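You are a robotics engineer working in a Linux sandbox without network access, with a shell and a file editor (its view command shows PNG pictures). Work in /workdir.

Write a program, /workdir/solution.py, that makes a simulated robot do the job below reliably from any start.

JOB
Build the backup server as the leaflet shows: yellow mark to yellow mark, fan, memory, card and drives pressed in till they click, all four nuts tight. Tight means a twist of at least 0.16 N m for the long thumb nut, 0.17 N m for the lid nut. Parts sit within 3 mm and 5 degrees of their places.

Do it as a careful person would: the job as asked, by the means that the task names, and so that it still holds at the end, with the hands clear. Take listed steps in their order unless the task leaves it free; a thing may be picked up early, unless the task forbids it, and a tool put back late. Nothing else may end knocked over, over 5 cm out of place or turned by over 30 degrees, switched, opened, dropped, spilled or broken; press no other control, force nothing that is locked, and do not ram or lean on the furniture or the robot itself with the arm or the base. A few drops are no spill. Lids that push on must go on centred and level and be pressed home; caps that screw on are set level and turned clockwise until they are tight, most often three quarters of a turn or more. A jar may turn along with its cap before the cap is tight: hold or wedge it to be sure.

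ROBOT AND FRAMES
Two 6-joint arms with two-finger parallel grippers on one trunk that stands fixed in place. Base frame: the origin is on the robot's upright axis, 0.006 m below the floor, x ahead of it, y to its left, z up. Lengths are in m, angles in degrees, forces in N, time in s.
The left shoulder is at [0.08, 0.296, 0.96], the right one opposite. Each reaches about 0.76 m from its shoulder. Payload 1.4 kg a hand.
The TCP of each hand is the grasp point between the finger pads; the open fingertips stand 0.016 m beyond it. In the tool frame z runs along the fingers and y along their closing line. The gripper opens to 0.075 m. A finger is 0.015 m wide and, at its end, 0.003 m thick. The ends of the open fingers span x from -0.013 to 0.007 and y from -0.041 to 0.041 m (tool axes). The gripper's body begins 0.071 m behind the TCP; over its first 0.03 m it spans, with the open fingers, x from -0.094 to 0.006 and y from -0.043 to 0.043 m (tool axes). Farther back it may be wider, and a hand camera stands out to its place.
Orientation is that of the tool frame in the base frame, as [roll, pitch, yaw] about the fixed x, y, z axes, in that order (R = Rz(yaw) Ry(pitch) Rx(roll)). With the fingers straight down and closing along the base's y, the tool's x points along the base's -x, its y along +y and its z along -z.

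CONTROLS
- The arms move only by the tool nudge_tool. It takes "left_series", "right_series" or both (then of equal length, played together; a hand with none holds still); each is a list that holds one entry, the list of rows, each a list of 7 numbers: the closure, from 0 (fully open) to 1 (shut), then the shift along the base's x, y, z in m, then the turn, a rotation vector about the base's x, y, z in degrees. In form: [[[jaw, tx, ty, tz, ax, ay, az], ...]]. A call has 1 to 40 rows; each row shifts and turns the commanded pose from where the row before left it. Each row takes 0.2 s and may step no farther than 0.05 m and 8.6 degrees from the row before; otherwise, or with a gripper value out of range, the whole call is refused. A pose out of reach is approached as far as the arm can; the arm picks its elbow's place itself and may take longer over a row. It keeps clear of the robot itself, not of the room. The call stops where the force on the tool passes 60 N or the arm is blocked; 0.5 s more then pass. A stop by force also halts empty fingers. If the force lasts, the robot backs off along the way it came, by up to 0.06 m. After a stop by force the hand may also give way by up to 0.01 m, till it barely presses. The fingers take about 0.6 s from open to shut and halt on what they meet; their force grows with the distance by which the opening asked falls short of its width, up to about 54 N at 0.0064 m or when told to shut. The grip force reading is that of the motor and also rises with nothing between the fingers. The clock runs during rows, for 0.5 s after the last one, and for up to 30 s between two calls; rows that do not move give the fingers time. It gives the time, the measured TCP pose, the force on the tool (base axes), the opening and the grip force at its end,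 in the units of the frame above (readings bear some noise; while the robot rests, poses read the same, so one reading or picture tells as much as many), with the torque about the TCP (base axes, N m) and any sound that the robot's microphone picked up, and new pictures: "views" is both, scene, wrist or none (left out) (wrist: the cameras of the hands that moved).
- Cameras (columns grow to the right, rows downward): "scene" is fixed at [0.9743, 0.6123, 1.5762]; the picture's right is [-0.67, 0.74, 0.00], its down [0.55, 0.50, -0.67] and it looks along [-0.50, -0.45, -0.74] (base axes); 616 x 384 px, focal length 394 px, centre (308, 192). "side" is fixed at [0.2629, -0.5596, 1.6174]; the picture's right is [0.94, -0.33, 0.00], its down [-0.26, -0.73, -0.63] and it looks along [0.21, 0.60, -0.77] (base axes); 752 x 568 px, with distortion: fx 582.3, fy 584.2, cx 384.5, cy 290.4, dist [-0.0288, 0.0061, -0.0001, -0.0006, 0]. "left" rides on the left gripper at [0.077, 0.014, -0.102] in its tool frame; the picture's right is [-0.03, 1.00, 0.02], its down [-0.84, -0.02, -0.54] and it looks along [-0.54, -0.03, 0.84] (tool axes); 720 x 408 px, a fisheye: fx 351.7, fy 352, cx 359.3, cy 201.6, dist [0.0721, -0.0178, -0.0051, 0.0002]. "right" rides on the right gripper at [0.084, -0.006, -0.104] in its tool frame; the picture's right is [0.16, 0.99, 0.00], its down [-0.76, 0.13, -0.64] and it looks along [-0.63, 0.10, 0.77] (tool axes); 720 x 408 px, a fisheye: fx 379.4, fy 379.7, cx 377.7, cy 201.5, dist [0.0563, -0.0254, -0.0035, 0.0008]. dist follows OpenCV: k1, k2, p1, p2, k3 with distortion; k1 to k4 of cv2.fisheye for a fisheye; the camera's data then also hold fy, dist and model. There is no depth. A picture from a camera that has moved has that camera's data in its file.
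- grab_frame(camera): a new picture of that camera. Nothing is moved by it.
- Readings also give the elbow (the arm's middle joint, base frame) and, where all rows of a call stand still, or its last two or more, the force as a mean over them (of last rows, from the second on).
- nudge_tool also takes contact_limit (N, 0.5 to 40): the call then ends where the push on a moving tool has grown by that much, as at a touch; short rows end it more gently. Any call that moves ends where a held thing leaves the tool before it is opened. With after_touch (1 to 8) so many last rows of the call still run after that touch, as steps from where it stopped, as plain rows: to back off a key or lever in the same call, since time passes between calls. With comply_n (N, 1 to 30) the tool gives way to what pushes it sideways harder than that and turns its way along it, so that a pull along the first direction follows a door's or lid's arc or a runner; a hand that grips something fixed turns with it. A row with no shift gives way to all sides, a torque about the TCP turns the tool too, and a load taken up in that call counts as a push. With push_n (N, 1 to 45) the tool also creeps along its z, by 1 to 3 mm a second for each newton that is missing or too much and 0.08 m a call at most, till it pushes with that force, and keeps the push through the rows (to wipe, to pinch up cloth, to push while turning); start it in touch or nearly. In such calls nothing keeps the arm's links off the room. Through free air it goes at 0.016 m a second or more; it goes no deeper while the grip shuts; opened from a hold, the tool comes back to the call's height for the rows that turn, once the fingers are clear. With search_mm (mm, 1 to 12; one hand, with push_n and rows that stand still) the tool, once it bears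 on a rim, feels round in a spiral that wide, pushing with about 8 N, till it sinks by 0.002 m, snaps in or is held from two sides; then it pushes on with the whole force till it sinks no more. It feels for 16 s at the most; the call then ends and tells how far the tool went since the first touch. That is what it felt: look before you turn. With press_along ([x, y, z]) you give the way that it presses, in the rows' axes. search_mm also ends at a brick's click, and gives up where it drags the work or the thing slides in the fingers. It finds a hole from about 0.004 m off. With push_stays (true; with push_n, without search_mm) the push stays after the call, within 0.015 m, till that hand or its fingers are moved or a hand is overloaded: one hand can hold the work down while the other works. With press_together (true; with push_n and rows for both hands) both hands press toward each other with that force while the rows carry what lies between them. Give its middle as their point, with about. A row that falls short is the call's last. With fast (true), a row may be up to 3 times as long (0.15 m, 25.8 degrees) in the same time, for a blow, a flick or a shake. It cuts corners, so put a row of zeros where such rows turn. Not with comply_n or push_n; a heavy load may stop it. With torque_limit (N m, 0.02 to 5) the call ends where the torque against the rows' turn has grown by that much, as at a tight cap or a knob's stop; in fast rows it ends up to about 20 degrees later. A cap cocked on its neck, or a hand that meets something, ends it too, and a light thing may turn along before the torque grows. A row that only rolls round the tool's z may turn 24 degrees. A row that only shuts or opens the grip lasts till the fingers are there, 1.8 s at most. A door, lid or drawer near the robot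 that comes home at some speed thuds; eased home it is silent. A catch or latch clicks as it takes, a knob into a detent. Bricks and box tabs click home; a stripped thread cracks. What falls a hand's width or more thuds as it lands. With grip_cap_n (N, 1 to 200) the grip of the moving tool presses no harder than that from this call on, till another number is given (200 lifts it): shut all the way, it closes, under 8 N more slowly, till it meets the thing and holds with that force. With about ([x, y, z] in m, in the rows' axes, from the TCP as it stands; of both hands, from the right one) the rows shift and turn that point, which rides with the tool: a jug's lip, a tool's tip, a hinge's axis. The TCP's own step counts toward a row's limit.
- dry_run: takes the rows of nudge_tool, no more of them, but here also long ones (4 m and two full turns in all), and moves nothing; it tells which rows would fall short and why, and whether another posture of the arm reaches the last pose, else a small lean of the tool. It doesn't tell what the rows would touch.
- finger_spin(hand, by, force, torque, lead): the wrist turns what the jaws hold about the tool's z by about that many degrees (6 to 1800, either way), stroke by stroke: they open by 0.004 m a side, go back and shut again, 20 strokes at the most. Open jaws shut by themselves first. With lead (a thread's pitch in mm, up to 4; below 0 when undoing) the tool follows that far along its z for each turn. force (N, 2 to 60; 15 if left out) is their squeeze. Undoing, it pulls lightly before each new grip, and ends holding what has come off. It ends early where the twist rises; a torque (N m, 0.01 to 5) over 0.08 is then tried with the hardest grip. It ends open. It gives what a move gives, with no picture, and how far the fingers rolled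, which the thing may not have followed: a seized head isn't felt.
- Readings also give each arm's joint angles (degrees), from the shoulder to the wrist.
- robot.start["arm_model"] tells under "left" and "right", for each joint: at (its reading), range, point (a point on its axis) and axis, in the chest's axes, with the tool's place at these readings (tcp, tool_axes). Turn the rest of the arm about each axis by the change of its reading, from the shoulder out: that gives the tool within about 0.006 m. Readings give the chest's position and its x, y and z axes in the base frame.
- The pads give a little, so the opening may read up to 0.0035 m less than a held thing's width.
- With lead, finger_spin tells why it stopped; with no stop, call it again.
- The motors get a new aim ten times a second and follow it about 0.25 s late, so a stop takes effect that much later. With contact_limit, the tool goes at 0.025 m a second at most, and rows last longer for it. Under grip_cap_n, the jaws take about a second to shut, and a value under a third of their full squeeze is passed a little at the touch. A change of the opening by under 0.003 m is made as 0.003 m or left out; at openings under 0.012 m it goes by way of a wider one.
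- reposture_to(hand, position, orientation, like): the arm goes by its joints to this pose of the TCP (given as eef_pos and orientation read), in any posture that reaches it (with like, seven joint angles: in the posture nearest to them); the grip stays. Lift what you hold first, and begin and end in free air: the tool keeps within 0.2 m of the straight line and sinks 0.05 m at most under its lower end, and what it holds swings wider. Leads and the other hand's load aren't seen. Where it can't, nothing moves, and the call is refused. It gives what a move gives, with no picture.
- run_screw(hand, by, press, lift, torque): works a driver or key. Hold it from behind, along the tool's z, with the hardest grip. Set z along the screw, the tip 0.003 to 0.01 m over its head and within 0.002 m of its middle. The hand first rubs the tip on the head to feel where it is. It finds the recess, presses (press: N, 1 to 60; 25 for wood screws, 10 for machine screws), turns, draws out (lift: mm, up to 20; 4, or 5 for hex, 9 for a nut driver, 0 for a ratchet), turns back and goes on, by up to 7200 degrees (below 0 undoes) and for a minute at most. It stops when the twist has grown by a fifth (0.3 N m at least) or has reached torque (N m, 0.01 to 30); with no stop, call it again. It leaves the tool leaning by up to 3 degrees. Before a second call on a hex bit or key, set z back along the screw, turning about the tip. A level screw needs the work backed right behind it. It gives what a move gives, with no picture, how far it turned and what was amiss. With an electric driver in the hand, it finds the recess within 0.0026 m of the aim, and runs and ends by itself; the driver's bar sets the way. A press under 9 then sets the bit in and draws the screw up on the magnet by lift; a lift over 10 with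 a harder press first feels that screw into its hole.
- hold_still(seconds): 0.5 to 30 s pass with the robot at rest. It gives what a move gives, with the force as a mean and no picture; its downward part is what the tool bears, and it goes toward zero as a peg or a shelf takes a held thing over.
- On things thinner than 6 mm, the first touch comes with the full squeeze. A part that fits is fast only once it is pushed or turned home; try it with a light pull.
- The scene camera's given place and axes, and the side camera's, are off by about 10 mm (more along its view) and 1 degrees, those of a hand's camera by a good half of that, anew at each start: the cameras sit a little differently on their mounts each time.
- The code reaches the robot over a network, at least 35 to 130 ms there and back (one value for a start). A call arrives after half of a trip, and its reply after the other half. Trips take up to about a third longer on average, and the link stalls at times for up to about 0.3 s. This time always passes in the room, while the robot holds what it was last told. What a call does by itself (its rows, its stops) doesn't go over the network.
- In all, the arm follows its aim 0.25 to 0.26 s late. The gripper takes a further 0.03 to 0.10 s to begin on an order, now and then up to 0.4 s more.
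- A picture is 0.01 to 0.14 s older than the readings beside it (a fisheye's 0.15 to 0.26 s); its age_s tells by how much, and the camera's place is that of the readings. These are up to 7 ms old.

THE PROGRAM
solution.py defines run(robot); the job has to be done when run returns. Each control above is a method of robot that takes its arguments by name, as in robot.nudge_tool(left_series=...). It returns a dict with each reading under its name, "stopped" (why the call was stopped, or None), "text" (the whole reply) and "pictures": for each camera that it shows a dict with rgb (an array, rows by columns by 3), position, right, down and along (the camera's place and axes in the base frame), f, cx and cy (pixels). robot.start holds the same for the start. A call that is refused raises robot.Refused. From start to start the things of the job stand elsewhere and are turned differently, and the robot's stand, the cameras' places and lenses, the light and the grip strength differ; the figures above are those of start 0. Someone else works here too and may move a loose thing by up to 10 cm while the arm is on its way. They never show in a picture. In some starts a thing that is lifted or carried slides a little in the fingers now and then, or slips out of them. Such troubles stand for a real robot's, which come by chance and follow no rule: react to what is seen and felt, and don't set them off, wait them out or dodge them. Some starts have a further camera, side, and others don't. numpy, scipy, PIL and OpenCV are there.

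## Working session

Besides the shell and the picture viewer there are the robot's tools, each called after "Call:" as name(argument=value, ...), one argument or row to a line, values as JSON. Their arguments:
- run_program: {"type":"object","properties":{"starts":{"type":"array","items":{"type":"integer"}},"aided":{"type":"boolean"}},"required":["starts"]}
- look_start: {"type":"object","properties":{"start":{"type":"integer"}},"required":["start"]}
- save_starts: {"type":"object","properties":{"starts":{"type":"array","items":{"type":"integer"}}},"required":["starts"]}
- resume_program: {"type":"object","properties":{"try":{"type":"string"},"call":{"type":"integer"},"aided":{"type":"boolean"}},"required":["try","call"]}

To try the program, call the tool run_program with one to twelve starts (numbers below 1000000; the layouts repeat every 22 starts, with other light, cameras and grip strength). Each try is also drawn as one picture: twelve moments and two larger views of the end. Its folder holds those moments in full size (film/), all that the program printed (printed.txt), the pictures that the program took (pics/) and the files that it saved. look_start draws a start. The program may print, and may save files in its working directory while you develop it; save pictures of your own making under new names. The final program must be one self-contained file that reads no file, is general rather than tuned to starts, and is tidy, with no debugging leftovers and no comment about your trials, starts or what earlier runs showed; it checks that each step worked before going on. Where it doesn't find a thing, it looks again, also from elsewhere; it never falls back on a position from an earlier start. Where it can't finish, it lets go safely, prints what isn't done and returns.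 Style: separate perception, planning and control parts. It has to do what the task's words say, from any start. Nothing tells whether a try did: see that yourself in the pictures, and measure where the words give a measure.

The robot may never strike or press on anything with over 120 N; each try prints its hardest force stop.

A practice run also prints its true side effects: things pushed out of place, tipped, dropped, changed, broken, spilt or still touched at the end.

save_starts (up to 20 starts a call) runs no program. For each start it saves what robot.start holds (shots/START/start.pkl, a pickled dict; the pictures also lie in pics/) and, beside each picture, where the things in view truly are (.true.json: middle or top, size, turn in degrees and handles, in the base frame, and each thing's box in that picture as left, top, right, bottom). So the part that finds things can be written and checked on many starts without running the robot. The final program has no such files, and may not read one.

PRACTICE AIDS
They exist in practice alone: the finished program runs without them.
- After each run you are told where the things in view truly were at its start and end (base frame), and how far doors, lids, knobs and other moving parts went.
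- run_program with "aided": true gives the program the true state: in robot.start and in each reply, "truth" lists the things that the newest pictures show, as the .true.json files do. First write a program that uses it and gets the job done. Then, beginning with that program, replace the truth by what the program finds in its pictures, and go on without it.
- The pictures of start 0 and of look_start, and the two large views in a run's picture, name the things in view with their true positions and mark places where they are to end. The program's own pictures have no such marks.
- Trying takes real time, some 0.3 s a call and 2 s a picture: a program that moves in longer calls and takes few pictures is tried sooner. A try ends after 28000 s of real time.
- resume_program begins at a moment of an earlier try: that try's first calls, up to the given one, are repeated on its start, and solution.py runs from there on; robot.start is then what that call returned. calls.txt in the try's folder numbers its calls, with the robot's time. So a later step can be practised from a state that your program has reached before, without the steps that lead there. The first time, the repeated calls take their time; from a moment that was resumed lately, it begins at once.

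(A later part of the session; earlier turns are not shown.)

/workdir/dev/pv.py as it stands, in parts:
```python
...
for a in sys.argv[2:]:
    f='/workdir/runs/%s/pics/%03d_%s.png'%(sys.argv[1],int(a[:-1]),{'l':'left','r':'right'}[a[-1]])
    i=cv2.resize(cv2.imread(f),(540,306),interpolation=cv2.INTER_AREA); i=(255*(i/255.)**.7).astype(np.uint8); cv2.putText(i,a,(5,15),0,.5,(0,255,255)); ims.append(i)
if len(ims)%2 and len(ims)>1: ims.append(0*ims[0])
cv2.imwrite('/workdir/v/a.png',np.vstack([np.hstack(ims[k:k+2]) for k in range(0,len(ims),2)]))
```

Call:
run_program(
  starts=[225,226,227,228,229,230,231,232,233,234],
  aided=false,
)

```text
start 225: the program ran to its end; ended at 2641 s after 1555 calls; force stops 0; side effects: none; picture: runs/034_start225/film.png
truly, at the start (base frame, m): server frame middle [0.523, 0.132, 0.797], turned -19.0 degrees; processor middle [0.414, -0.086, 0.759], turned 139.0 degrees; heat sink middle [0.707, -0.268, 0.753], turned 61.0 degrees; server lid middle [0.574, 0.38, 0.765], turned 165.0 degrees; long thumb nut middle [0.448, -0.247, 0.757], turned -2.0 degrees; long thumb nut middle [0.546, -0.275, 0.757], turned -8.0 degrees; processor fan middle [0.612, -0.321, 0.757], turned 11.0 degrees; memory module middle [0.473, -0.142, 0.766], turned -101.0 degrees; memory module middle [0.513, -0.149, 0.766], turned -101.0 degrees; network card middle [0.542, -0.182, 0.76], turned -11.0 degrees; backup drive middle [0.596, -0.165, 0.784], turned -11.0 degrees; backup drive middle [0.657, -0.16, 0.784], turned -9.0 degrees; lid nut middle [0.358, 0.297, 0.749], turned -99.0 degrees; lid nut middle [0.357, 0.247, 0.749], turned -160.0 degrees; lid board middle [0.554, 0.376, 0.745], turned -107.0 degrees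; server parts board middle [0.508, -0.184, 0.755], turned -101.0 degrees
truly, at the end (base frame, m): server frame middle [0.414, 0.11, 0.797], turned -91.0 degrees; processor middle [0.414, 0.131, 0.761], turned -91.0 degrees; heat sink middle [0.414, 0.13, 0.776], turned -91.0 degrees; server lid middle [0.413, 0.111, 0.853], turned 89.0 degrees; long thumb nut middle [0.413, 0.086, 0.788], turned -119.0 degrees; long thumb nut middle [0.415, 0.175, 0.789], turned -48.0 degrees; processor fan middle [0.414, 0.129, 0.792], turned -91.0 degrees; memory module middle [0.475, 0.129, 0.772], turned -91.0 degrees; memory module middle [0.353, 0.132, 0.772], turned -91.0 degrees; network card middle [0.416, 0.214, 0.783], turned -91.0 degrees; backup drive middle [0.412, 0.037, 0.789], turned -91.0 degrees; backup drive middle [0.411, 0.007, 0.789], turned -91.0 degrees; lid nut middle [0.327, 0.234, 0.85], turned 148.0 degrees; lid nut middle [0.5, -0.014, 0.85], turned -58.0 degrees; lid board middle [0.554, 0.376, 0.745], turned -107.0 degrees; server parts board middle [0.519, -0.186, 0.755], turned -101.0 degrees
Setback: stopped in row 7 (left hand): the held thing left the tool.
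Setback: stopped in row 7 (right hand): the held thing left the tool.
Setback: stopped in row 6 (left hand): the held thing left the tool.
The server is built.

start 226: the program ran to its end; ended at 2188 s after 1226 calls; force stops 0; side effects: none; picture: runs/034_start226/film.png
truly, at the start (base frame, m): server frame middle [0.431, 0.157, 0.79], turned -9.0 degrees; processor middle [0.361, -0.078, 0.754], turned -8.0 degrees; heat sink middle [0.272, -0.198, 0.754], turned -60.0 degrees; server lid middle [0.521, 0.471, 0.76], turned -176.0 degrees; long thumb nut middle [0.395, -0.26, 0.765], turned 125.0 degrees; long thumb nut middle [0.446, -0.247, 0.752], turned 5.0 degrees; processor fan middle [0.644, -0.195, 0.744], turned -125.0 degrees; memory module middle [0.415, -0.129, 0.76], turned -100.0 degrees; memory module middle [0.454, -0.135, 0.76], turned -100.0 degrees; network card middle [0.501, -0.14, 0.771], turned 175.0 degrees; backup drive middle [0.534, -0.15, 0.778], turned -10.0 degrees; backup drive middle [0.574, -0.157, 0.778], turned -10.0 degrees; lid nut middle [0.368, 0.499, 0.753], turned 29.0 degrees; lid nut middle [0.306, 0.39, 0.745], turned -35.0 degrees; server parts board middle [0.449, -0.169, 0.75], turned -100.0 degrees; lid board middle [0.506, 0.417, 0.741], turned -87.0 degrees
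truly, at the end (base frame, m): server frame middle [0.389, 0.076, 0.79], turned -3.0 degrees; processor middle [0.369, 0.077, 0.756], turned -3.0 degrees; heat sink middle [0.369, 0.077, 0.77], turned 177.0 degrees; server lid middle [0.389, 0.075, 0.845], turned 177.0 degrees; long thumb nut middle [0.412, 0.075, 0.782], turned 69.0 degrees; long thumb nut middle [0.327, 0.078, 0.783], turned 40.0 degrees; processor fan middle [0.369, 0.077, 0.786], turned -93.0 degrees; memory module middle [0.372, 0.135, 0.766], turned -3.0 degrees; memory module middle [0.367, 0.018, 0.766], turned -3.0 degrees; network card middle [0.293, 0.08, 0.777], turned -3.0 degrees; backup drive middle [0.488, 0.071, 0.782], turned -3.0 degrees; backup drive middle [0.459, 0.072, 0.782], turned -3.0 degrees; lid nut middle [0.268, -0.005, 0.841], turned 106.0 degrees; lid nut middle [0.51, 0.156, 0.841], turned 66.0 degrees; lid board middle [0.506, 0.417, 0.741], turned -87.0 degrees; server parts board middle [0.464, -0.168, 0.75], turned -101.0 degrees
Setback: the fingers have missed the processor fan.
Setback: the fingers have missed the processor fan.
Setback: the fingers have missed the processor fan.
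Setback: the lid nut is no longer where it was.
The server is built.

start 227: the program ran to its end; ended at 1856 s after 1198 calls; force stops 0; side effects: none; picture: runs/034_start227/film.png
truly, at the start (base frame, m): server frame middle [0.571, -0.03, 0.795], turned -96.0 degrees; processor middle [0.372, -0.258, 0.756], turned 4.0 degrees; heat sink middle [0.349, -0.419, 0.758], turned -61.0 degrees; server lid middle [0.547, 0.249, 0.76], turned 161.0 degrees; long thumb nut middle [0.541, -0.416, 0.753], turned 103.0 degrees; long thumb nut middle [0.499, -0.418, 0.753], turned 149.0 degrees; processor fan middle [0.654, -0.47, 0.751], turned -108.0 degrees; memory module middle [0.443, -0.309, 0.762], turned -89.0 degrees; memory module middle [0.486, -0.308, 0.762], turned -89.0 degrees; network card middle [0.527, -0.307, 0.774], turned -179.0 degrees; backup drive middle [0.571, -0.307, 0.782], turned 1.0 degrees; backup drive middle [0.616, -0.306, 0.782], turned 1.0 degrees; lid nut middle [0.336, 0.304, 0.745], turned 49.0 degrees; lid nut middle [0.382, 0.01, 0.745], turned -136.0 degrees; server parts board middle [0.485, -0.345, 0.751], turned -89.0 degrees; lid board middle [0.513, 0.264, 0.74], turned -102.0 degrees
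truly, at the end (base frame, m): server frame middle [0.425, -0.059, 0.795], turned -90.0 degrees; processor middle [0.425, -0.038, 0.758], turned -90.0 degrees; heat sink middle [0.425, -0.039, 0.773], turned 90.0 degrees; server lid middle [0.425, -0.06, 0.854], turned 90.0 degrees; long thumb nut middle [0.425, -0.085, 0.786], turned 119.0 degrees; long thumb nut middle [0.424, 0.009, 0.787], turned 51.0 degrees; processor fan middle [0.425, -0.039, 0.79], turned 0.0 degrees; memory module middle [0.488, -0.038, 0.769], turned -90.0 degrees; memory module middle [0.361, -0.038, 0.769], turned -90.0 degrees; network card middle [0.424, 0.049, 0.78], turned -90.0 degrees; backup drive middle [0.425, -0.135, 0.786], turned 90.0 degrees; backup drive middle [0.425, -0.167, 0.786], turned -90.0 degrees; lid nut middle [0.331, 0.067, 0.85], turned 25.0 degrees; lid nut middle [0.518, -0.186, 0.85], turned 179.0 degrees; door lever middle [0.132, 0.729, 1.017], turned to -0.0 degrees (shut 0.0, open 40.0); server parts board middle [0.484, -0.341, 0.751], turned -89.0 degrees
truly, parts that move: door lever turns from 0 (shut) to 40 (open) degrees: -0 at the start, -0 to -0 on the way, -0 at the end
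The server is built.

start 228: the program ran to its end; ended at 2080 s after 1219 calls; force stops 0; side effects: none; picture: runs/034_start228/film.png
truly, at the start (base frame, m): server frame middle [0.573, 0.031, 0.788], turned 92.0 degrees; processor middle [0.413, -0.171, 0.75], turned -29.0 degrees; heat sink middle [0.36, -0.387, 0.749], turned -160.0 degrees; server lid middle [0.515, 0.296, 0.755], turned -178.0 degrees; long thumb nut middle [0.441, -0.352, 0.761], turned -92.0 degrees; long thumb nut middle [0.528, -0.323, 0.761], turned 12.0 degrees; processor fan middle [0.403, -0.258, 0.747], turned -73.0 degrees; memory module middle [0.475, -0.221, 0.756], turned -97.0 degrees; memory module middle [0.516, -0.226, 0.756], turned -97.0 degrees; network card middle [0.556, -0.23, 0.768], turned 173.0 degrees; backup drive middle [0.599, -0.237, 0.775], turned -7.0 degrees; backup drive middle [0.642, -0.242, 0.775], turned -7.0 degrees; lid nut middle [0.409, 0.101, 0.74], turned -36.0 degrees; lid nut middle [0.423, -0.062, 0.74], turned 116.0 degrees; lid board middle [0.498, 0.3, 0.735], turned -90.0 degrees; server parts board middle [0.51, -0.262, 0.745], turned -97.0 degrees
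truly, at the end (base frame, m): server frame middle [0.412, 0.022, 0.788], turned 93.0 degrees; processor middle [0.414, 0.001, 0.751], turned 93.0 degrees; heat sink middle [0.413, 0.002, 0.767], turned -86.0 degrees; server lid middle [0.411, 0.023, 0.846], turned 93.0 degrees; memory module middle [0.351, -0.002, 0.762], turned 94.0 degrees; memory module middle [0.476, 0.005, 0.762], turned 93.0 degrees; network card middle [0.419, -0.085, 0.774], turned 93.0 degrees; backup drive middle [0.407, 0.097, 0.78], turned -87.0 degrees; backup drive middle [0.406, 0.128, 0.78], turned -87.0 degrees; lid nut middle [0.313, 0.141, 0.842], turned -68.0 degrees; lid nut middle [0.511, -0.097, 0.842], turned 130.0 degrees; door lever middle [0.064, 0.745, 1.011], turned to -0.0 degrees (shut 0.0, open 40.0); lid board middle [0.498, 0.3, 0.735], turned -90.0 degrees; server parts board middle [0.509, -0.26, 0.745], turned -98.0 degrees
truly, parts that move: door lever turns from 0 (shut) to 40 (open) degrees: -0 at the start, -0 to -0 on the way, -0 at the end
Setback: the memory module does not come over its seat.
Setback: the memory module does not go into its slot.
The server is built.

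start 229: the program ran to its end; ended at 1895 s after 1156 calls; force stops 0; side effects: none; picture: runs/034_start229/film.png
truly, at the start (base frame, m): server frame middle [0.552, -0.025, 0.792], turned 95.0 degrees; processor middle [0.395, -0.219, 0.758], turned 26.0 degrees; heat sink middle [0.407, -0.396, 0.76], turned 74.0 degrees; server lid middle [0.53, 0.28, 0.763], turned -7.0 degrees; long thumb nut middle [0.481, -0.359, 0.768], turned -72.0 degrees; long thumb nut middle [0.515, -0.378, 0.768], turned -165.0 degrees; processor fan middle [0.587, -0.453, 0.748], turned 73.0 degrees; memory module middle [0.462, -0.258, 0.764], turned -83.0 degrees; memory module middle [0.499, -0.254, 0.764], turned -83.0 degrees; network card middle [0.536, -0.248, 0.774], turned -173.0 degrees; backup drive middle [0.575, -0.244, 0.781], turned 7.0 degrees; backup drive middle [0.614, -0.24, 0.781], turned 7.0 degrees; lid nut middle [0.458, 0.119, 0.749], turned -180.0 degrees; lid nut middle [0.411, 0.13, 0.749], turned -82.0 degrees; lid board middle [0.517, 0.28, 0.745], turned -96.0 degrees; server parts board middle [0.503, -0.286, 0.754], turned -83.0 degrees
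truly, at the end (base frame, m): server frame middle [0.389, -0.037, 0.792], turned 96.0 degrees; server lid middle [0.389, -0.037, 0.844], turned -84.0 degrees; processor fan middle [0.391, -0.055, 0.788], turned -173.0 degrees; memory module middle [0.336, -0.062, 0.77], turned 96.0 degrees; memory module middle [0.447, -0.05, 0.77], turned 96.0 degrees; network card middle [0.399, -0.132, 0.78], turned 96.0 degrees; backup drive middle [0.382, 0.029, 0.785], turned 96.0 degrees; backup drive middle [0.38, 0.057, 0.785], turned 96.0 degrees; lid nut middle [0.297, 0.065, 0.841], turned 168.0 degrees; lid nut middle [0.482, -0.139, 0.841], turned -75.0 degrees; server parts board middle [0.499, -0.284, 0.754], turned -84.0 degrees; lid board middle [0.517, 0.28, 0.745], turned -96.0 degrees
truly, parts that move: door lever turns from 0 (shut) to 40 (open) degrees: -0 at the start, -0 to -0 on the way, -0 at the end
The server is built.

start 230: the program ran to its end; ended at 2311 s after 1462 calls; force stops 0; side effects: none; picture: runs/034_start230/film.png
truly, at the start (base frame, m): server frame middle [0.525, 0.059, 0.805], turned 24.0 degrees; processor middle [0.427, -0.144, 0.768], turned -6.0 degrees; heat sink middle [0.4, -0.249, 0.77], turned 50.0 degrees; server lid middle [0.561, 0.344, 0.772], turned -178.0 degrees; long thumb nut middle [0.525, -0.31, 0.766], turned 84.0 degrees; long thumb nut middle [0.565, -0.297, 0.766], turned 85.0 degrees; processor fan middle [0.608, -0.374, 0.757], turned -2.0 degrees; memory module middle [0.493, -0.187, 0.774], turned -91.0 degrees; memory module middle [0.534, -0.188, 0.774], turned -91.0 degrees; network card middle [0.575, -0.187, 0.786], turned 179.0 degrees; backup drive middle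 [0.619, -0.189, 0.793], turned -1.0 degrees; backup drive middle [0.661, -0.19, 0.793], turned -1.0 degrees; lid nut middle [0.336, 0.146, 0.758], turned 72.0 degrees; lid nut middle [0.393, 0.371, 0.766], turned 21.0 degrees; lid board middle [0.537, 0.344, 0.753], turned -88.0 degrees; server parts board middle [0.535, -0.223, 0.764], turned -91.0 degrees
truly, at the end (base frame, m): server frame middle [0.429, 0.044, 0.805], turned 89.0 degrees; processor middle [0.428, 0.024, 0.77], turned 89.0 degrees; heat sink middle [0.428, 0.024, 0.785], turned 89.0 degrees; server lid middle [0.428, 0.045, 0.862], turned 89.0 degrees; long thumb nut middle [0.429, 0.069, 0.797], turned 34.0 degrees; long thumb nut middle [0.427, -0.021, 0.798], turned 76.0 degrees; processor fan middle [0.428, 0.024, 0.801], turned 89.0 degrees; memory module middle [0.367, 0.025, 0.781], turned 89.0 degrees; memory module middle [0.489, 0.023, 0.781], turned 89.0 degrees; network card middle [0.427, -0.06, 0.792], turned 89.0 degrees; backup drive middle [0.43, 0.118, 0.797], turned -91.0 degrees; backup drive middle [0.431, 0.148, 0.797], turned -91.0 degrees; lid nut middle [0.516, -0.079, 0.859], turned 71.0 degrees; lid nut middle [0.341, 0.168, 0.859], turned 116.0 degrees; lid board middle [0.537, 0.344, 0.753], turned -88.0 degrees; door lever middle [0.11, 0.811, 1.03], turned to -0.0 degrees (shut 0.0, open 40.0)
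truly, parts that move: door lever turns from 0 (shut) to 40 (open) degrees: -0 at the start, -0 to -0 on the way, -0 at the end
Setback: the long thumb nut does not go into its seat.
The server is built.

start 231: the program ran to its end; ended at 1843 s after 1164 calls; force stops 0; side effects: none; picture: runs/034_start231/film.png
truly, at the start (base frame, m): server frame middle [0.539, -0.005, 0.801], turned -84.0 degrees; processor middle [0.417, -0.193, 0.766], turned -7.0 degrees; heat sink middle [0.557, -0.435, 0.76], turned 180.0 degrees; server lid middle [0.559, 0.246, 0.771], turned -173.0 degrees; long thumb nut middle [0.458, -0.366, 0.776], turned -62.0 degrees; long thumb nut middle [0.542, -0.348, 0.776], turned -150.0 degrees; processor fan middle [0.41, -0.434, 0.756], turned -93.0 degrees; memory module middle [0.477, -0.238, 0.772], turned -93.0 degrees; memory module middle [0.515, -0.24, 0.772], turned -93.0 degrees; network card middle [0.553, -0.241, 0.782], turned 177.0 degrees; backup drive middle [0.593, -0.245, 0.789], turned -3.0 degrees; backup drive middle [0.633, -0.247, 0.789], turned -3.0 degrees; lid nut middle [0.357, 0.135, 0.757], turned 153.0 degrees; lid nut middle [0.365, 0.268, 0.757], turned -61.0 degrees; lid board middle [0.546, 0.259, 0.752], turned -82.0 degrees; server parts board middle [0.514, -0.273, 0.762], turned -93.0 degrees
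truly, at the end (base frame, m): server frame middle [0.407, -0.014, 0.801], turned -89.0 degrees; processor middle [0.406, 0.006, 0.768], turned -89.0 degrees; heat sink middle [0.407, 0.004, 0.781], turned -89.0 degrees; server lid middle [0.407, -0.014, 0.854], turned 91.0 degrees; long thumb nut middle [0.406, 0.047, 0.794], turned 113.0 degrees; memory module middle [0.463, 0.006, 0.778], turned -89.0 degrees; memory module middle [0.348, 0.004, 0.778], turned -89.0 degrees; network card middle [0.405, 0.083, 0.788], turned -89.0 degrees; backup drive middle [0.408, -0.082, 0.793], turned -89.0 degrees; backup drive middle [0.408, -0.111, 0.793], turned 91.0 degrees; lid nut middle [0.492, -0.126, 0.851], turned 144.0 degrees; lid nut middle [0.321, 0.099, 0.851], turned 30.0 degrees; server parts board middle [0.509, -0.277, 0.762], turned -95.0 degrees; door lever middle [0.109, 0.776, 1.029], turned to -0.0 degrees (shut 0.0, open 40.0); lid board middle [0.546, 0.259, 0.752], turned -82.0 degrees
truly, parts that move: door lever turns from 0 (shut) to 40 (open) degrees: -0 at the start, -0 to -0 on the way, -0 at the end
The server is built.

start 232: the program ran to its end; ended at 2303 s after 1419 calls; force stops 0; side effects: sv top0 was dropped, not set down; picture: runs/034_start232/film.png
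truly, at the start (base frame, m): server frame middle [0.427, 0.16, 0.792], turned 169.0 degrees; processor middle [0.317, -0.071, 0.755], turned 160.0 degrees; heat sink middle [0.302, -0.233, 0.757], turned 69.0 degrees; server lid middle [0.482, 0.429, 0.76], turned 164.0 degrees; long thumb nut middle [0.404, -0.216, 0.766], turned -107.0 degrees; long thumb nut middle [0.479, -0.204, 0.766], turned -121.0 degrees; processor fan middle [0.406, -0.255, 0.752], turned 156.0 degrees; memory module middle [0.389, -0.108, 0.761], turned -80.0 degrees; memory module middle [0.429, -0.102, 0.761], turned -80.0 degrees; network card middle [0.469, -0.094, 0.772], turned -170.0 degrees; backup drive middle [0.511, -0.088, 0.78], turned 10.0 degrees; backup drive middle [0.553, -0.08, 0.78], turned 10.0 degrees; lid nut middle [0.304, 0.559, 0.747], turned 71.0 degrees; lid nut middle [0.264, 0.159, 0.745], turned 80.0 degrees; lid board middle [0.459, 0.436, 0.741], turned -106.0 degrees; server parts board middle [0.436, -0.136, 0.75], turned -80.0 degrees
truly, at the end (base frame, m): server frame middle [0.398, 0.093, 0.792], turned -173.0 degrees; processor middle [0.418, 0.095, 0.757], turned -173.0 degrees; heat sink middle [0.417, 0.094, 0.771], turned 7.0 degrees; server lid middle [0.397, 0.093, 0.848], turned -173.0 degrees; long thumb nut middle [0.374, 0.089, 0.783], turned -170.0 degrees; long thumb nut middle [0.462, 0.101, 0.784], turned -51.0 degrees; processor fan middle [0.417, 0.094, 0.787], turned -173.0 degrees; memory module middle [0.426, 0.035, 0.767], turned -173.0 degrees; memory module middle [0.41, 0.152, 0.768], turned -173.0 degrees; network card middle [0.499, 0.106, 0.778], turned -172.0 degrees; backup drive middle [0.326, 0.083, 0.784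], turned 8.0 degrees; backup drive middle [0.297, 0.079, 0.784], turned 8.0 degrees; lid nut middle [0.495, 0.23, 0.747], turned 2.0 degrees; lid nut middle [0.29, -0.011, 0.844], turned 147.0 degrees; lid board middle [0.459, 0.436, 0.741], turned -106.0 degrees; server parts board middle [0.425, -0.137, 0.75], turned -80.0 degrees
Setback: stopped in row 5 (left hand): the held thing left the tool.
Setback: the lid nut cannot be seen over its seat.
Setback: the lid nut does not go into its seat.
Setback: the lid nut has not stayed in its seat.
Setback: the lid nut is no longer where it was.
Setback: the fingers have missed the lid nut.
Setback: the fingers have missed the lid nut.
Not done: lid nut.

start 233: the program ran to its end; ended at 1938 s after 1122 calls; force stops 0; side effects: none; picture: runs/034_start233/film.png
truly, at the start (base frame, m): server frame middle [0.526, -0.003, 0.786], turned -85.0 degrees; processor middle [0.381, -0.213, 0.749], turned 157.0 degrees; heat sink middle [0.328, -0.385, 0.751], turned 9.0 degrees; server lid middle [0.524, 0.299, 0.753], turned 178.0 degrees; long thumb nut middle [0.429, -0.366, 0.76], turned 173.0 degrees; long thumb nut middle [0.527, -0.373, 0.747], turned 103.0 degrees; processor fan middle [0.744, -0.259, 0.738], turned -76.0 degrees; memory module middle [0.44, -0.266, 0.755], turned -95.0 degrees; memory module middle [0.481, -0.27, 0.755], turned -95.0 degrees; network card middle [0.527, -0.279, 0.766], turned -179.0 degrees; backup drive middle [0.562, -0.276, 0.774], turned -5.0 degrees; backup drive middle [0.604, -0.28, 0.774], turned -5.0 degrees; lid nut middle [0.39, 0.065, 0.739], turned 129.0 degrees; lid nut middle [0.29, 0.276, 0.739], turned -2.0 degrees; server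 parts board middle [0.476, -0.305, 0.745], turned -95.0 degrees; lid board middle [0.499, 0.3, 0.734], turned -92.0 degrees
truly, at the end (base frame, m): server frame middle [0.393, -0.023, 0.786], turned -84.0 degrees; server lid middle [0.392, -0.022, 0.842], turned 96.0 degrees; long thumb nut middle [0.386, 0.041, 0.778], turned -129.0 degrees; processor fan middle [0.392, -0.004, 0.782], turned 96.0 degrees; memory module middle [0.451, 0.003, 0.761], turned -84.0 degrees; memory module middle [0.331, -0.01, 0.761], turned -84.0 degrees; network card middle [0.382, 0.08, 0.772], turned -84.0 degrees; backup drive middle [0.401, -0.095, 0.778], turned -84.0 degrees; backup drive middle [0.404, -0.125, 0.778], turned 96.0 degrees; lid nut middle [0.494, -0.134, 0.839], turned 68.0 degrees; lid nut middle [0.292, 0.087, 0.839], turned 32.0 degrees; server parts board middle [0.472, -0.303, 0.745], turned -96.0 degrees; lid board middle [0.499, 0.3, 0.734], turned -92.0 degrees; door lever middle [0.078, 0.761, 1.011], turned to -0.0 degrees (shut 0.0, open 40.0)
truly, parts that move: door lever turns from 0 (shut) to 40 (open) degrees: -0 at the start, -0 to -0 on the way, -0 at the end
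Setback: the network card has been moved.
The server is built.

start 234: the program ran to its end; ended at 2232 s after 1309 calls; force stops 0; side effects: none; picture: runs/034_start234/film.png
truly, at the start (base frame, m): server frame middle [0.51, -0.17, 0.797], turned 135.0 degrees; processor middle [0.333, -0.232, 0.761], turned -50.0 degrees; heat sink middle [0.226, -0.497, 0.756], turned 142.0 degrees; server lid middle [0.736, 0.052, 0.766], turned 139.0 degrees; long thumb nut middle [0.254, -0.376, 0.759], turned 129.0 degrees; long thumb nut middle [0.306, -0.431, 0.772], turned 160.0 degrees; processor fan middle [0.561, -0.554, 0.751], turned -31.0 degrees; memory module middle [0.338, -0.313, 0.767], turned -140.0 degrees; memory module middle [0.363, -0.343, 0.767], turned -140.0 degrees; network card middle [0.371, -0.386, 0.778], turned -50.0 degrees; backup drive middle [0.414, -0.403, 0.785], turned -50.0 degrees; backup drive middle [0.44, -0.434, 0.785], turned -50.0 degrees; lid nut middle [0.5, 0.017, 0.752], turned 81.0 degrees; lid nut middle [0.79, 0.221, 0.752], turned -4.0 degrees; server parts board middle [0.337, -0.364, 0.757], turned -140.0 degrees
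truly, at the end (base frame, m): server frame middle [0.45, -0.165, 0.797], turned 115.0 degrees; processor middle [0.459, -0.182, 0.763], turned 115.0 degrees; heat sink middle [0.458, -0.181, 0.777], turned 116.0 degrees; server lid middle [0.45, -0.165, 0.851], turned 115.0 degrees; long thumb nut middle [0.477, -0.221, 0.79], turned -44.0 degrees; long thumb nut middle [0.44, -0.143, 0.789], turned -11.0 degrees; processor fan middle [0.458, -0.181, 0.793], turned -154.0 degrees; memory module middle [0.406, -0.207, 0.773], turned 115.0 degrees; memory module middle [0.512, -0.157, 0.773], turned 116.0 degrees; network card middle [0.493, -0.255, 0.784], turned 116.0 degrees; backup drive middle [0.42, -0.101, 0.789], turned -65.0 degrees; backup drive middle [0.408, -0.075, 0.789], turned -64.0 degrees; lid nut middle [0.323, -0.096, 0.848], turned -18.0 degrees; lid nut middle [0.578, -0.233, 0.848], turned 133.0 degrees; server parts board middle [0.317, -0.379, 0.757], turned -140.0 degrees
Setback: the right arm finds no free way.
Setback: the backup drive is no longer where it was.
Setback: the server lid does not come over its seat.
Setback: no lid nut was within reach.
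The server is built.
```

```bash
cd /workdir/runs; ls 034_start232/pics | grep png | sed 's/_left.png/l/;s/_right.png/r/' | sort -n | awk '$1+0>1020' | tr '\n' ' '
```

```text
1025l 1025r 1027l 1027r 1029l 1029r 1031l 1031r 1033l 1033r 1035l 1035r 1037l 1037r 1039l 1039r 1042l 1046l 1054l 1057l 1057r 1058l 1058r 1061l 1064l 1065l 1073l 1077l 1077r 1079l 1079r 1081l 1081r 1083l 1083r 1085l 1085r 1087l 1087r 1089l 1089r 1091l 1091r 1094l 1098l 1107l 1110l 1110r 1113l 1113r 1114l 1114r 1119l 1119r 1124l 1124r 1134l 1134r 1142l 1142r 1148l 1148r 1150l 1150r 1153l 1153r 1154l 1154r 1159l 1159r 1164l 1164r 1169l 1169r 1179l 1179r 1188l 1188r 1196l 1196r 1198l 1198r 1201l 1201r 1202l 1202r 1207l 1207r 1217l 1217r 1225l 1225r 1231l 1231r 1233l 1233r 1237l 1237r 1238l 1238r 1243l 1243r 1253l 1253r 1261l 1261r 1270l 1270r 1273l 1276l 1277l 1287l 1289l 1293l 1301l 1304l 1304r 1306l 1306r 1307l 1307r 1312l 1312r 1317l 1317r 1323l 1323r 1327l 1327r 1331l 1338l 1338r 1340l 1340r 1342l 1342r 1344l 1344r 1346l 1346r 1348l 1348r 1350l 1350r 1352l 1352r 1355l 1360l 1368l 1371l 1371r 1374l 1374r 1375l 1375r 1380l 1380r 1385l 1385r 1395l 1395r 1397l 1397r 1400l 1400r 1402l 1402r 1407l 1407r 1410l 1410r 1420l 1420r 1424l 1424r 1432l 1432r 1434l 1434r 1437l 1437r 1438l 1438r 1443l 1443r 1446l 1446r 1451l 1451r 1460l 1460r 1465l 1465r 1468l 1476l 
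```

```bash
cd /workdir; cat > /tmp/m.py <<'E'
import cv2,numpy as np,glob
ims=[]
for s in range(225,235):
    f=sorted(glob.glob('/workdir/runs/034_start%d/film/*.png'%s))[-1]; i=cv2.imread(f); h,w=i.shape[:2]
    i=cv2.resize(i[int(.3*h):int(.85*h),int(.15*w):int(.85*w)],(480,236),interpolation=cv2.INTER_AREA); i=(255*(i/255.)**.7).astype(np.uint8); cv2.putText(i,str(s),(5,15),0,.5,(0,255,255)); ims.append(i)
ims+=[0*ims[0]]*2
cv2.imwrite('/workdir/v/a.png',np.vstack([np.hstack(ims[k:k+3]) for k in range(0,12,3)]))
E
python /tmp/m.py
```

```text
(no output)
```

View /workdir/v/a.png

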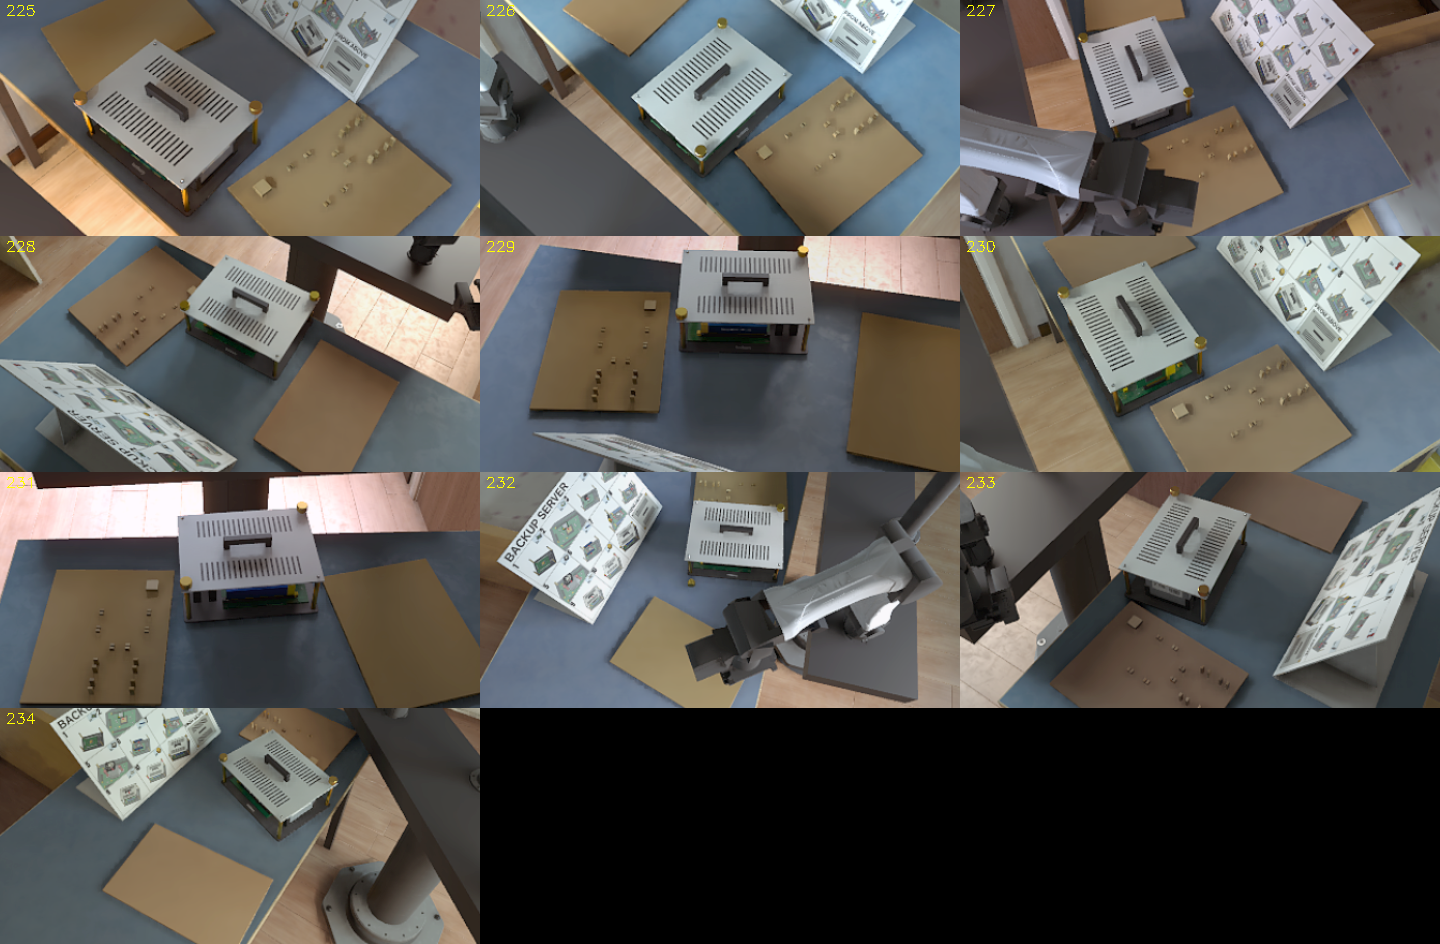

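```bash
cd /workdir; cp solution.py old/solution_034.py; cat > dev/pc.py <<'E'
# pc.py RUN_start name... : crops round the fingertips of the program's own pictures
import sys,cv2,numpy as np
ims=[]
for a in sys.argv[2:]:
    i=cv2.imread('/workdir/runs/%s/pics/%03d_%s.png'%(sys.argv[1],int(a[:-1]),{'l':'left','r':'right'}[a[-1]]))
    i=cv2.resize(i[70:290,250:470],(264,264),interpolation=cv2.INTER_CUBIC); i=(255*(i/255.)**.7).astype(np.uint8); cv2.putText(i,a,(5,15),0,.5,(0,255,255)); ims.append(i)
ims+=[0*ims[0]]*(-len(ims)%5)
cv2.imwrite('/workdir/v/a.png',np.vstack([np.hstack(ims[k:k+5]) for k in range(0,len(ims),5)]))
E
python dev/pc.py 034_start232 1042l 1046l 1054l 1057l 1058l 1061l 1065l 1073l 1094l 1098l 1107l 1114l 1114r 1134l 1134r 1276l 1287l 1293l 1301l 1323r
```

```text
(no output)
```

View /workdir/v/a.png

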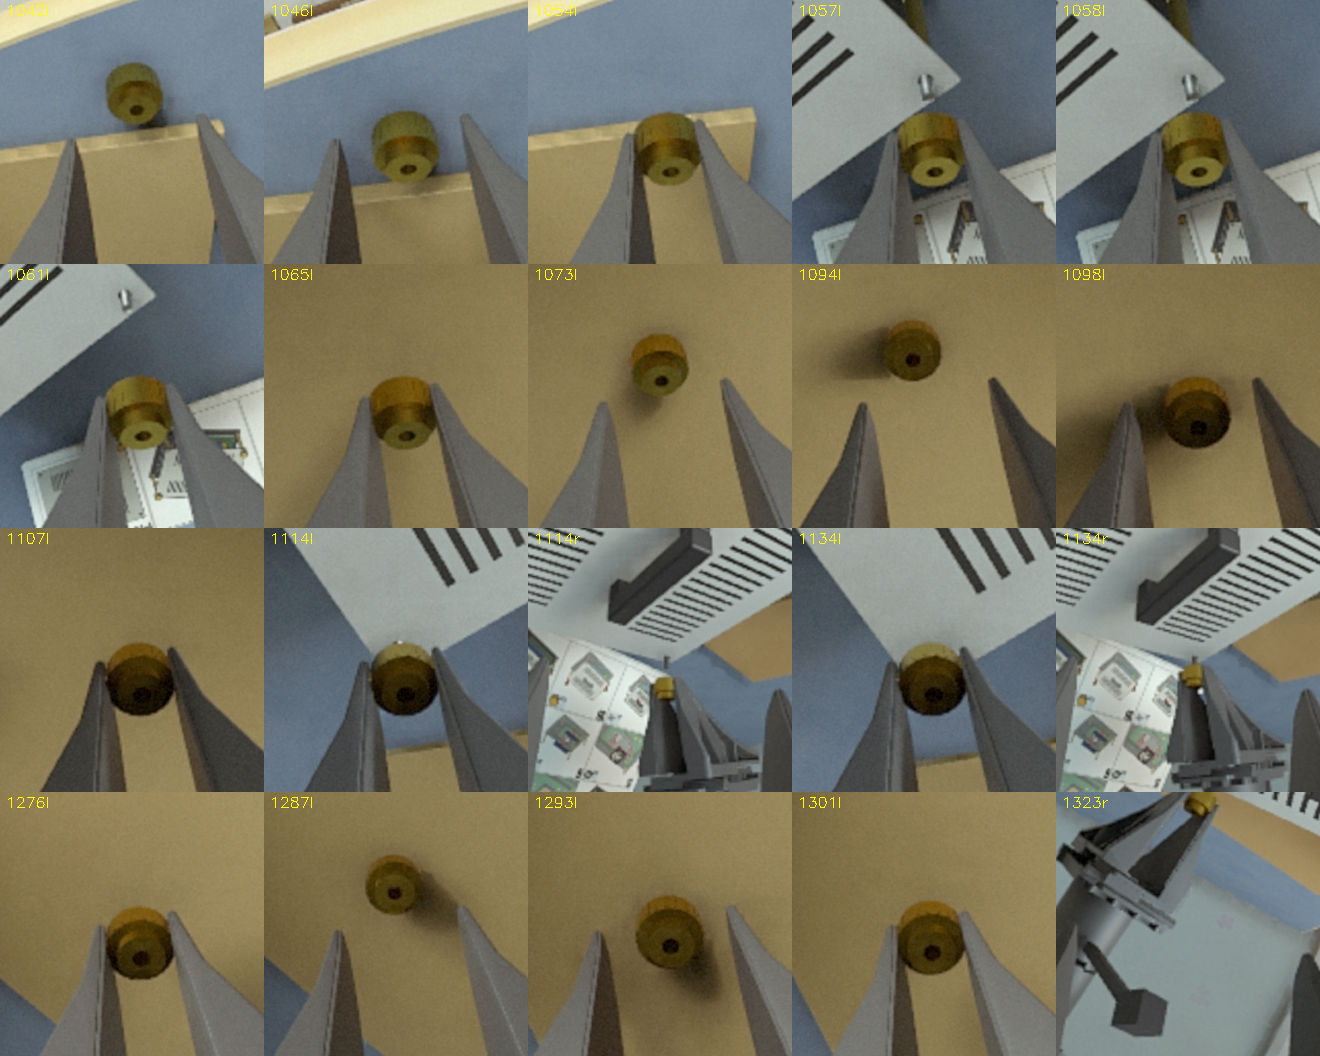

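```bash
cd /workdir; sed -n '16,30p;67,71p' src/c_view.py; grep -n "^DETOUR" src/j_itinerary.py; sed -n '/    def standing/,$p' src/j_itinerary.py | grep -v '^$' | sed -n '1,18p;28,70p'; grep -n "def looks" -A16 dev/e2.py | cut -c1-160; cat runs/034_start232/pics/1042_left.json | tr -d ' \n' | cut -c1-400
```

```text
class View:
    """One picture of a hand camera, with its fisheye lens. Bodies are given in the camera's axes."""

    def __init__(self, picture):
        self.rgb = picture['rgb']
        self.size = np.array(self.rgb.shape[1::-1])
        self.focal = np.array([picture['f'], picture.get('fy', picture['f'])])
        self.centre = np.array([picture['cx'], picture['cy']]) - 0.5
        self.angles = np.linspace(0, 1.45, 200)
        terms = sum(k * self.angles ** (2 * n + 2) for n, k in enumerate(picture['dist'][:4]))
        self.radii = np.maximum.accumulate(self.angles * (1 + terms))

    @cached_property
    def image(self):
        return cv2.transform(cv2.GaussianBlur(self.rgb.astype(np.float32), (0, 0), 0.7), OPPONENT)
def sample(image, pixels, outside=None):
    """The image's values at pixels (rows by columns by 2), interpolated."""
    border = dict(borderMode=cv2.BORDER_REPLICATE) if outside is None else dict(borderValue=(outside,) * 4)
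    return cv2.remap(image, pixels.astype(np.float32, copy=False), None, cv2.INTER_LINEAR, **border)

7:DETOUR = 6.0
11:DETOURS = {STAND: (SINK, FAN, LID, THUMB_NUT, LID_NUT), LAY: (THUMB_NUT, LID_NUT), HAND_OVER: (PROCESSOR, SINK, FAN, *ON_EDGE)}
    def standing(self, arm, poses, widths):
        """For each grasp the cost of getting to the seat by standing the part somewhere, and the resting pose."""
        takers = {taker: grasps._replace(costs=self.direct[taker] + DETOUR) for taker, grasps in self.grasps.items()}
        return set_down_costs(self.scene, arm, self.part, poses, widths, takers, self.scene.bodies(without=[self.part]))
    def laying(self, arm, poses, widths):
        """The same for a nut that is first laid on its side, so that it can be taken at a slant and then stood up."""
        part, onward = self.part, self.least + 2 * DETOUR + 4
        takers = {taker: grasps._replace(costs=np.where(abs(slant(grasps.poses) - 45) < 6, grasps.costs + onward, np.inf))
                  for taker, grasps in self.grasps.items()}
        radius, _, length = part.kind.model.corners.max(0) * part.scale
        lie, spins = shift(-length / 2, 0, radius) @ turn(Y, 90), turn(Z, -heading(poses[:, :3, 2].T))
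        bodies = self.scene.bodies(without=[part])
        costs, rests = set_down_costs(self.scene, arm, part, spins @ poses, widths, takers, bodies, lie)
        return costs, rests @ spins
    def moves(self, action, arm, grasps):
        """The moves of one sort from these grasps, the best first."""
        poses, widths, costs = grasps
        held = poses if arm.load else inverse([squared(self.part.kind, local) for local in inverse(poses)])
        moves = [Move(np.inf, None, None, None)]
        floor = self.least + min((grasps.costs.min() for grasps in starts.values()), default=np.inf)
        for (action, detours), arm in pairs(((SEAT, 0), (STAND, 1.2), (HAND_OVER, 2), (LAY, 3)), starts):
            if cheapest(moves).cost > floor + detours * DETOUR and (action == SEAT or self.part.kind in DETOURS[action]):
                moves += [move._replace(cost=move.cost + reluctance * (action == SEAT))
                          for move in itertools.islice(self.moves(action, arm, starts[arm]), 1)]
        return cheapest(moves)
    def best_hold(self):
        """The hold that is best in the seat itself."""
        if not np.isfinite(self.least):
            raise Setback(f'no hand gets to the {self.part.kind.name} in its seat')
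        arm = min(self.direct, key=lambda arm: self.direct[arm].min())
        best = self.scene.varied(self.direct[arm]).argmin()
        return Hold(arm, self.grasps[arm].poses[best], self.grasps[arm].widths[best])
    def from_rest(self):
        starts = {}
        for arm in self.scene.arms:
            costs, poses = pick_costs(self.scene, arm, self.part)
            able = np.isfinite(costs)
            if able.any():
                starts[arm] = Grasps(poses[able], grasps_for(arm, self.part).widths[able], costs[able])
        return self.best_move(starts)
    def from_hold(self, hold, has_failed):
        return self.best_move({hold.arm: Grasps(hold.pose[None], np.array([hold.width]), np.zeros(1))}, 5 * DETOUR * has_failed)
{"position":[0.1795,0.5851,0.8823],"right":[0.3858,0.9085,0.1605],"down":[0.5729,-0.3723,0.7302],"along":[0.7231,-0.1897,-0.6642],"f":385.6,"cx":367.4,"cy":200.9,"fy":385.9,"dist":[0.0415,-0.0263,-0.0012,0.001],"model":"fisheye","age_s":0.225}
```

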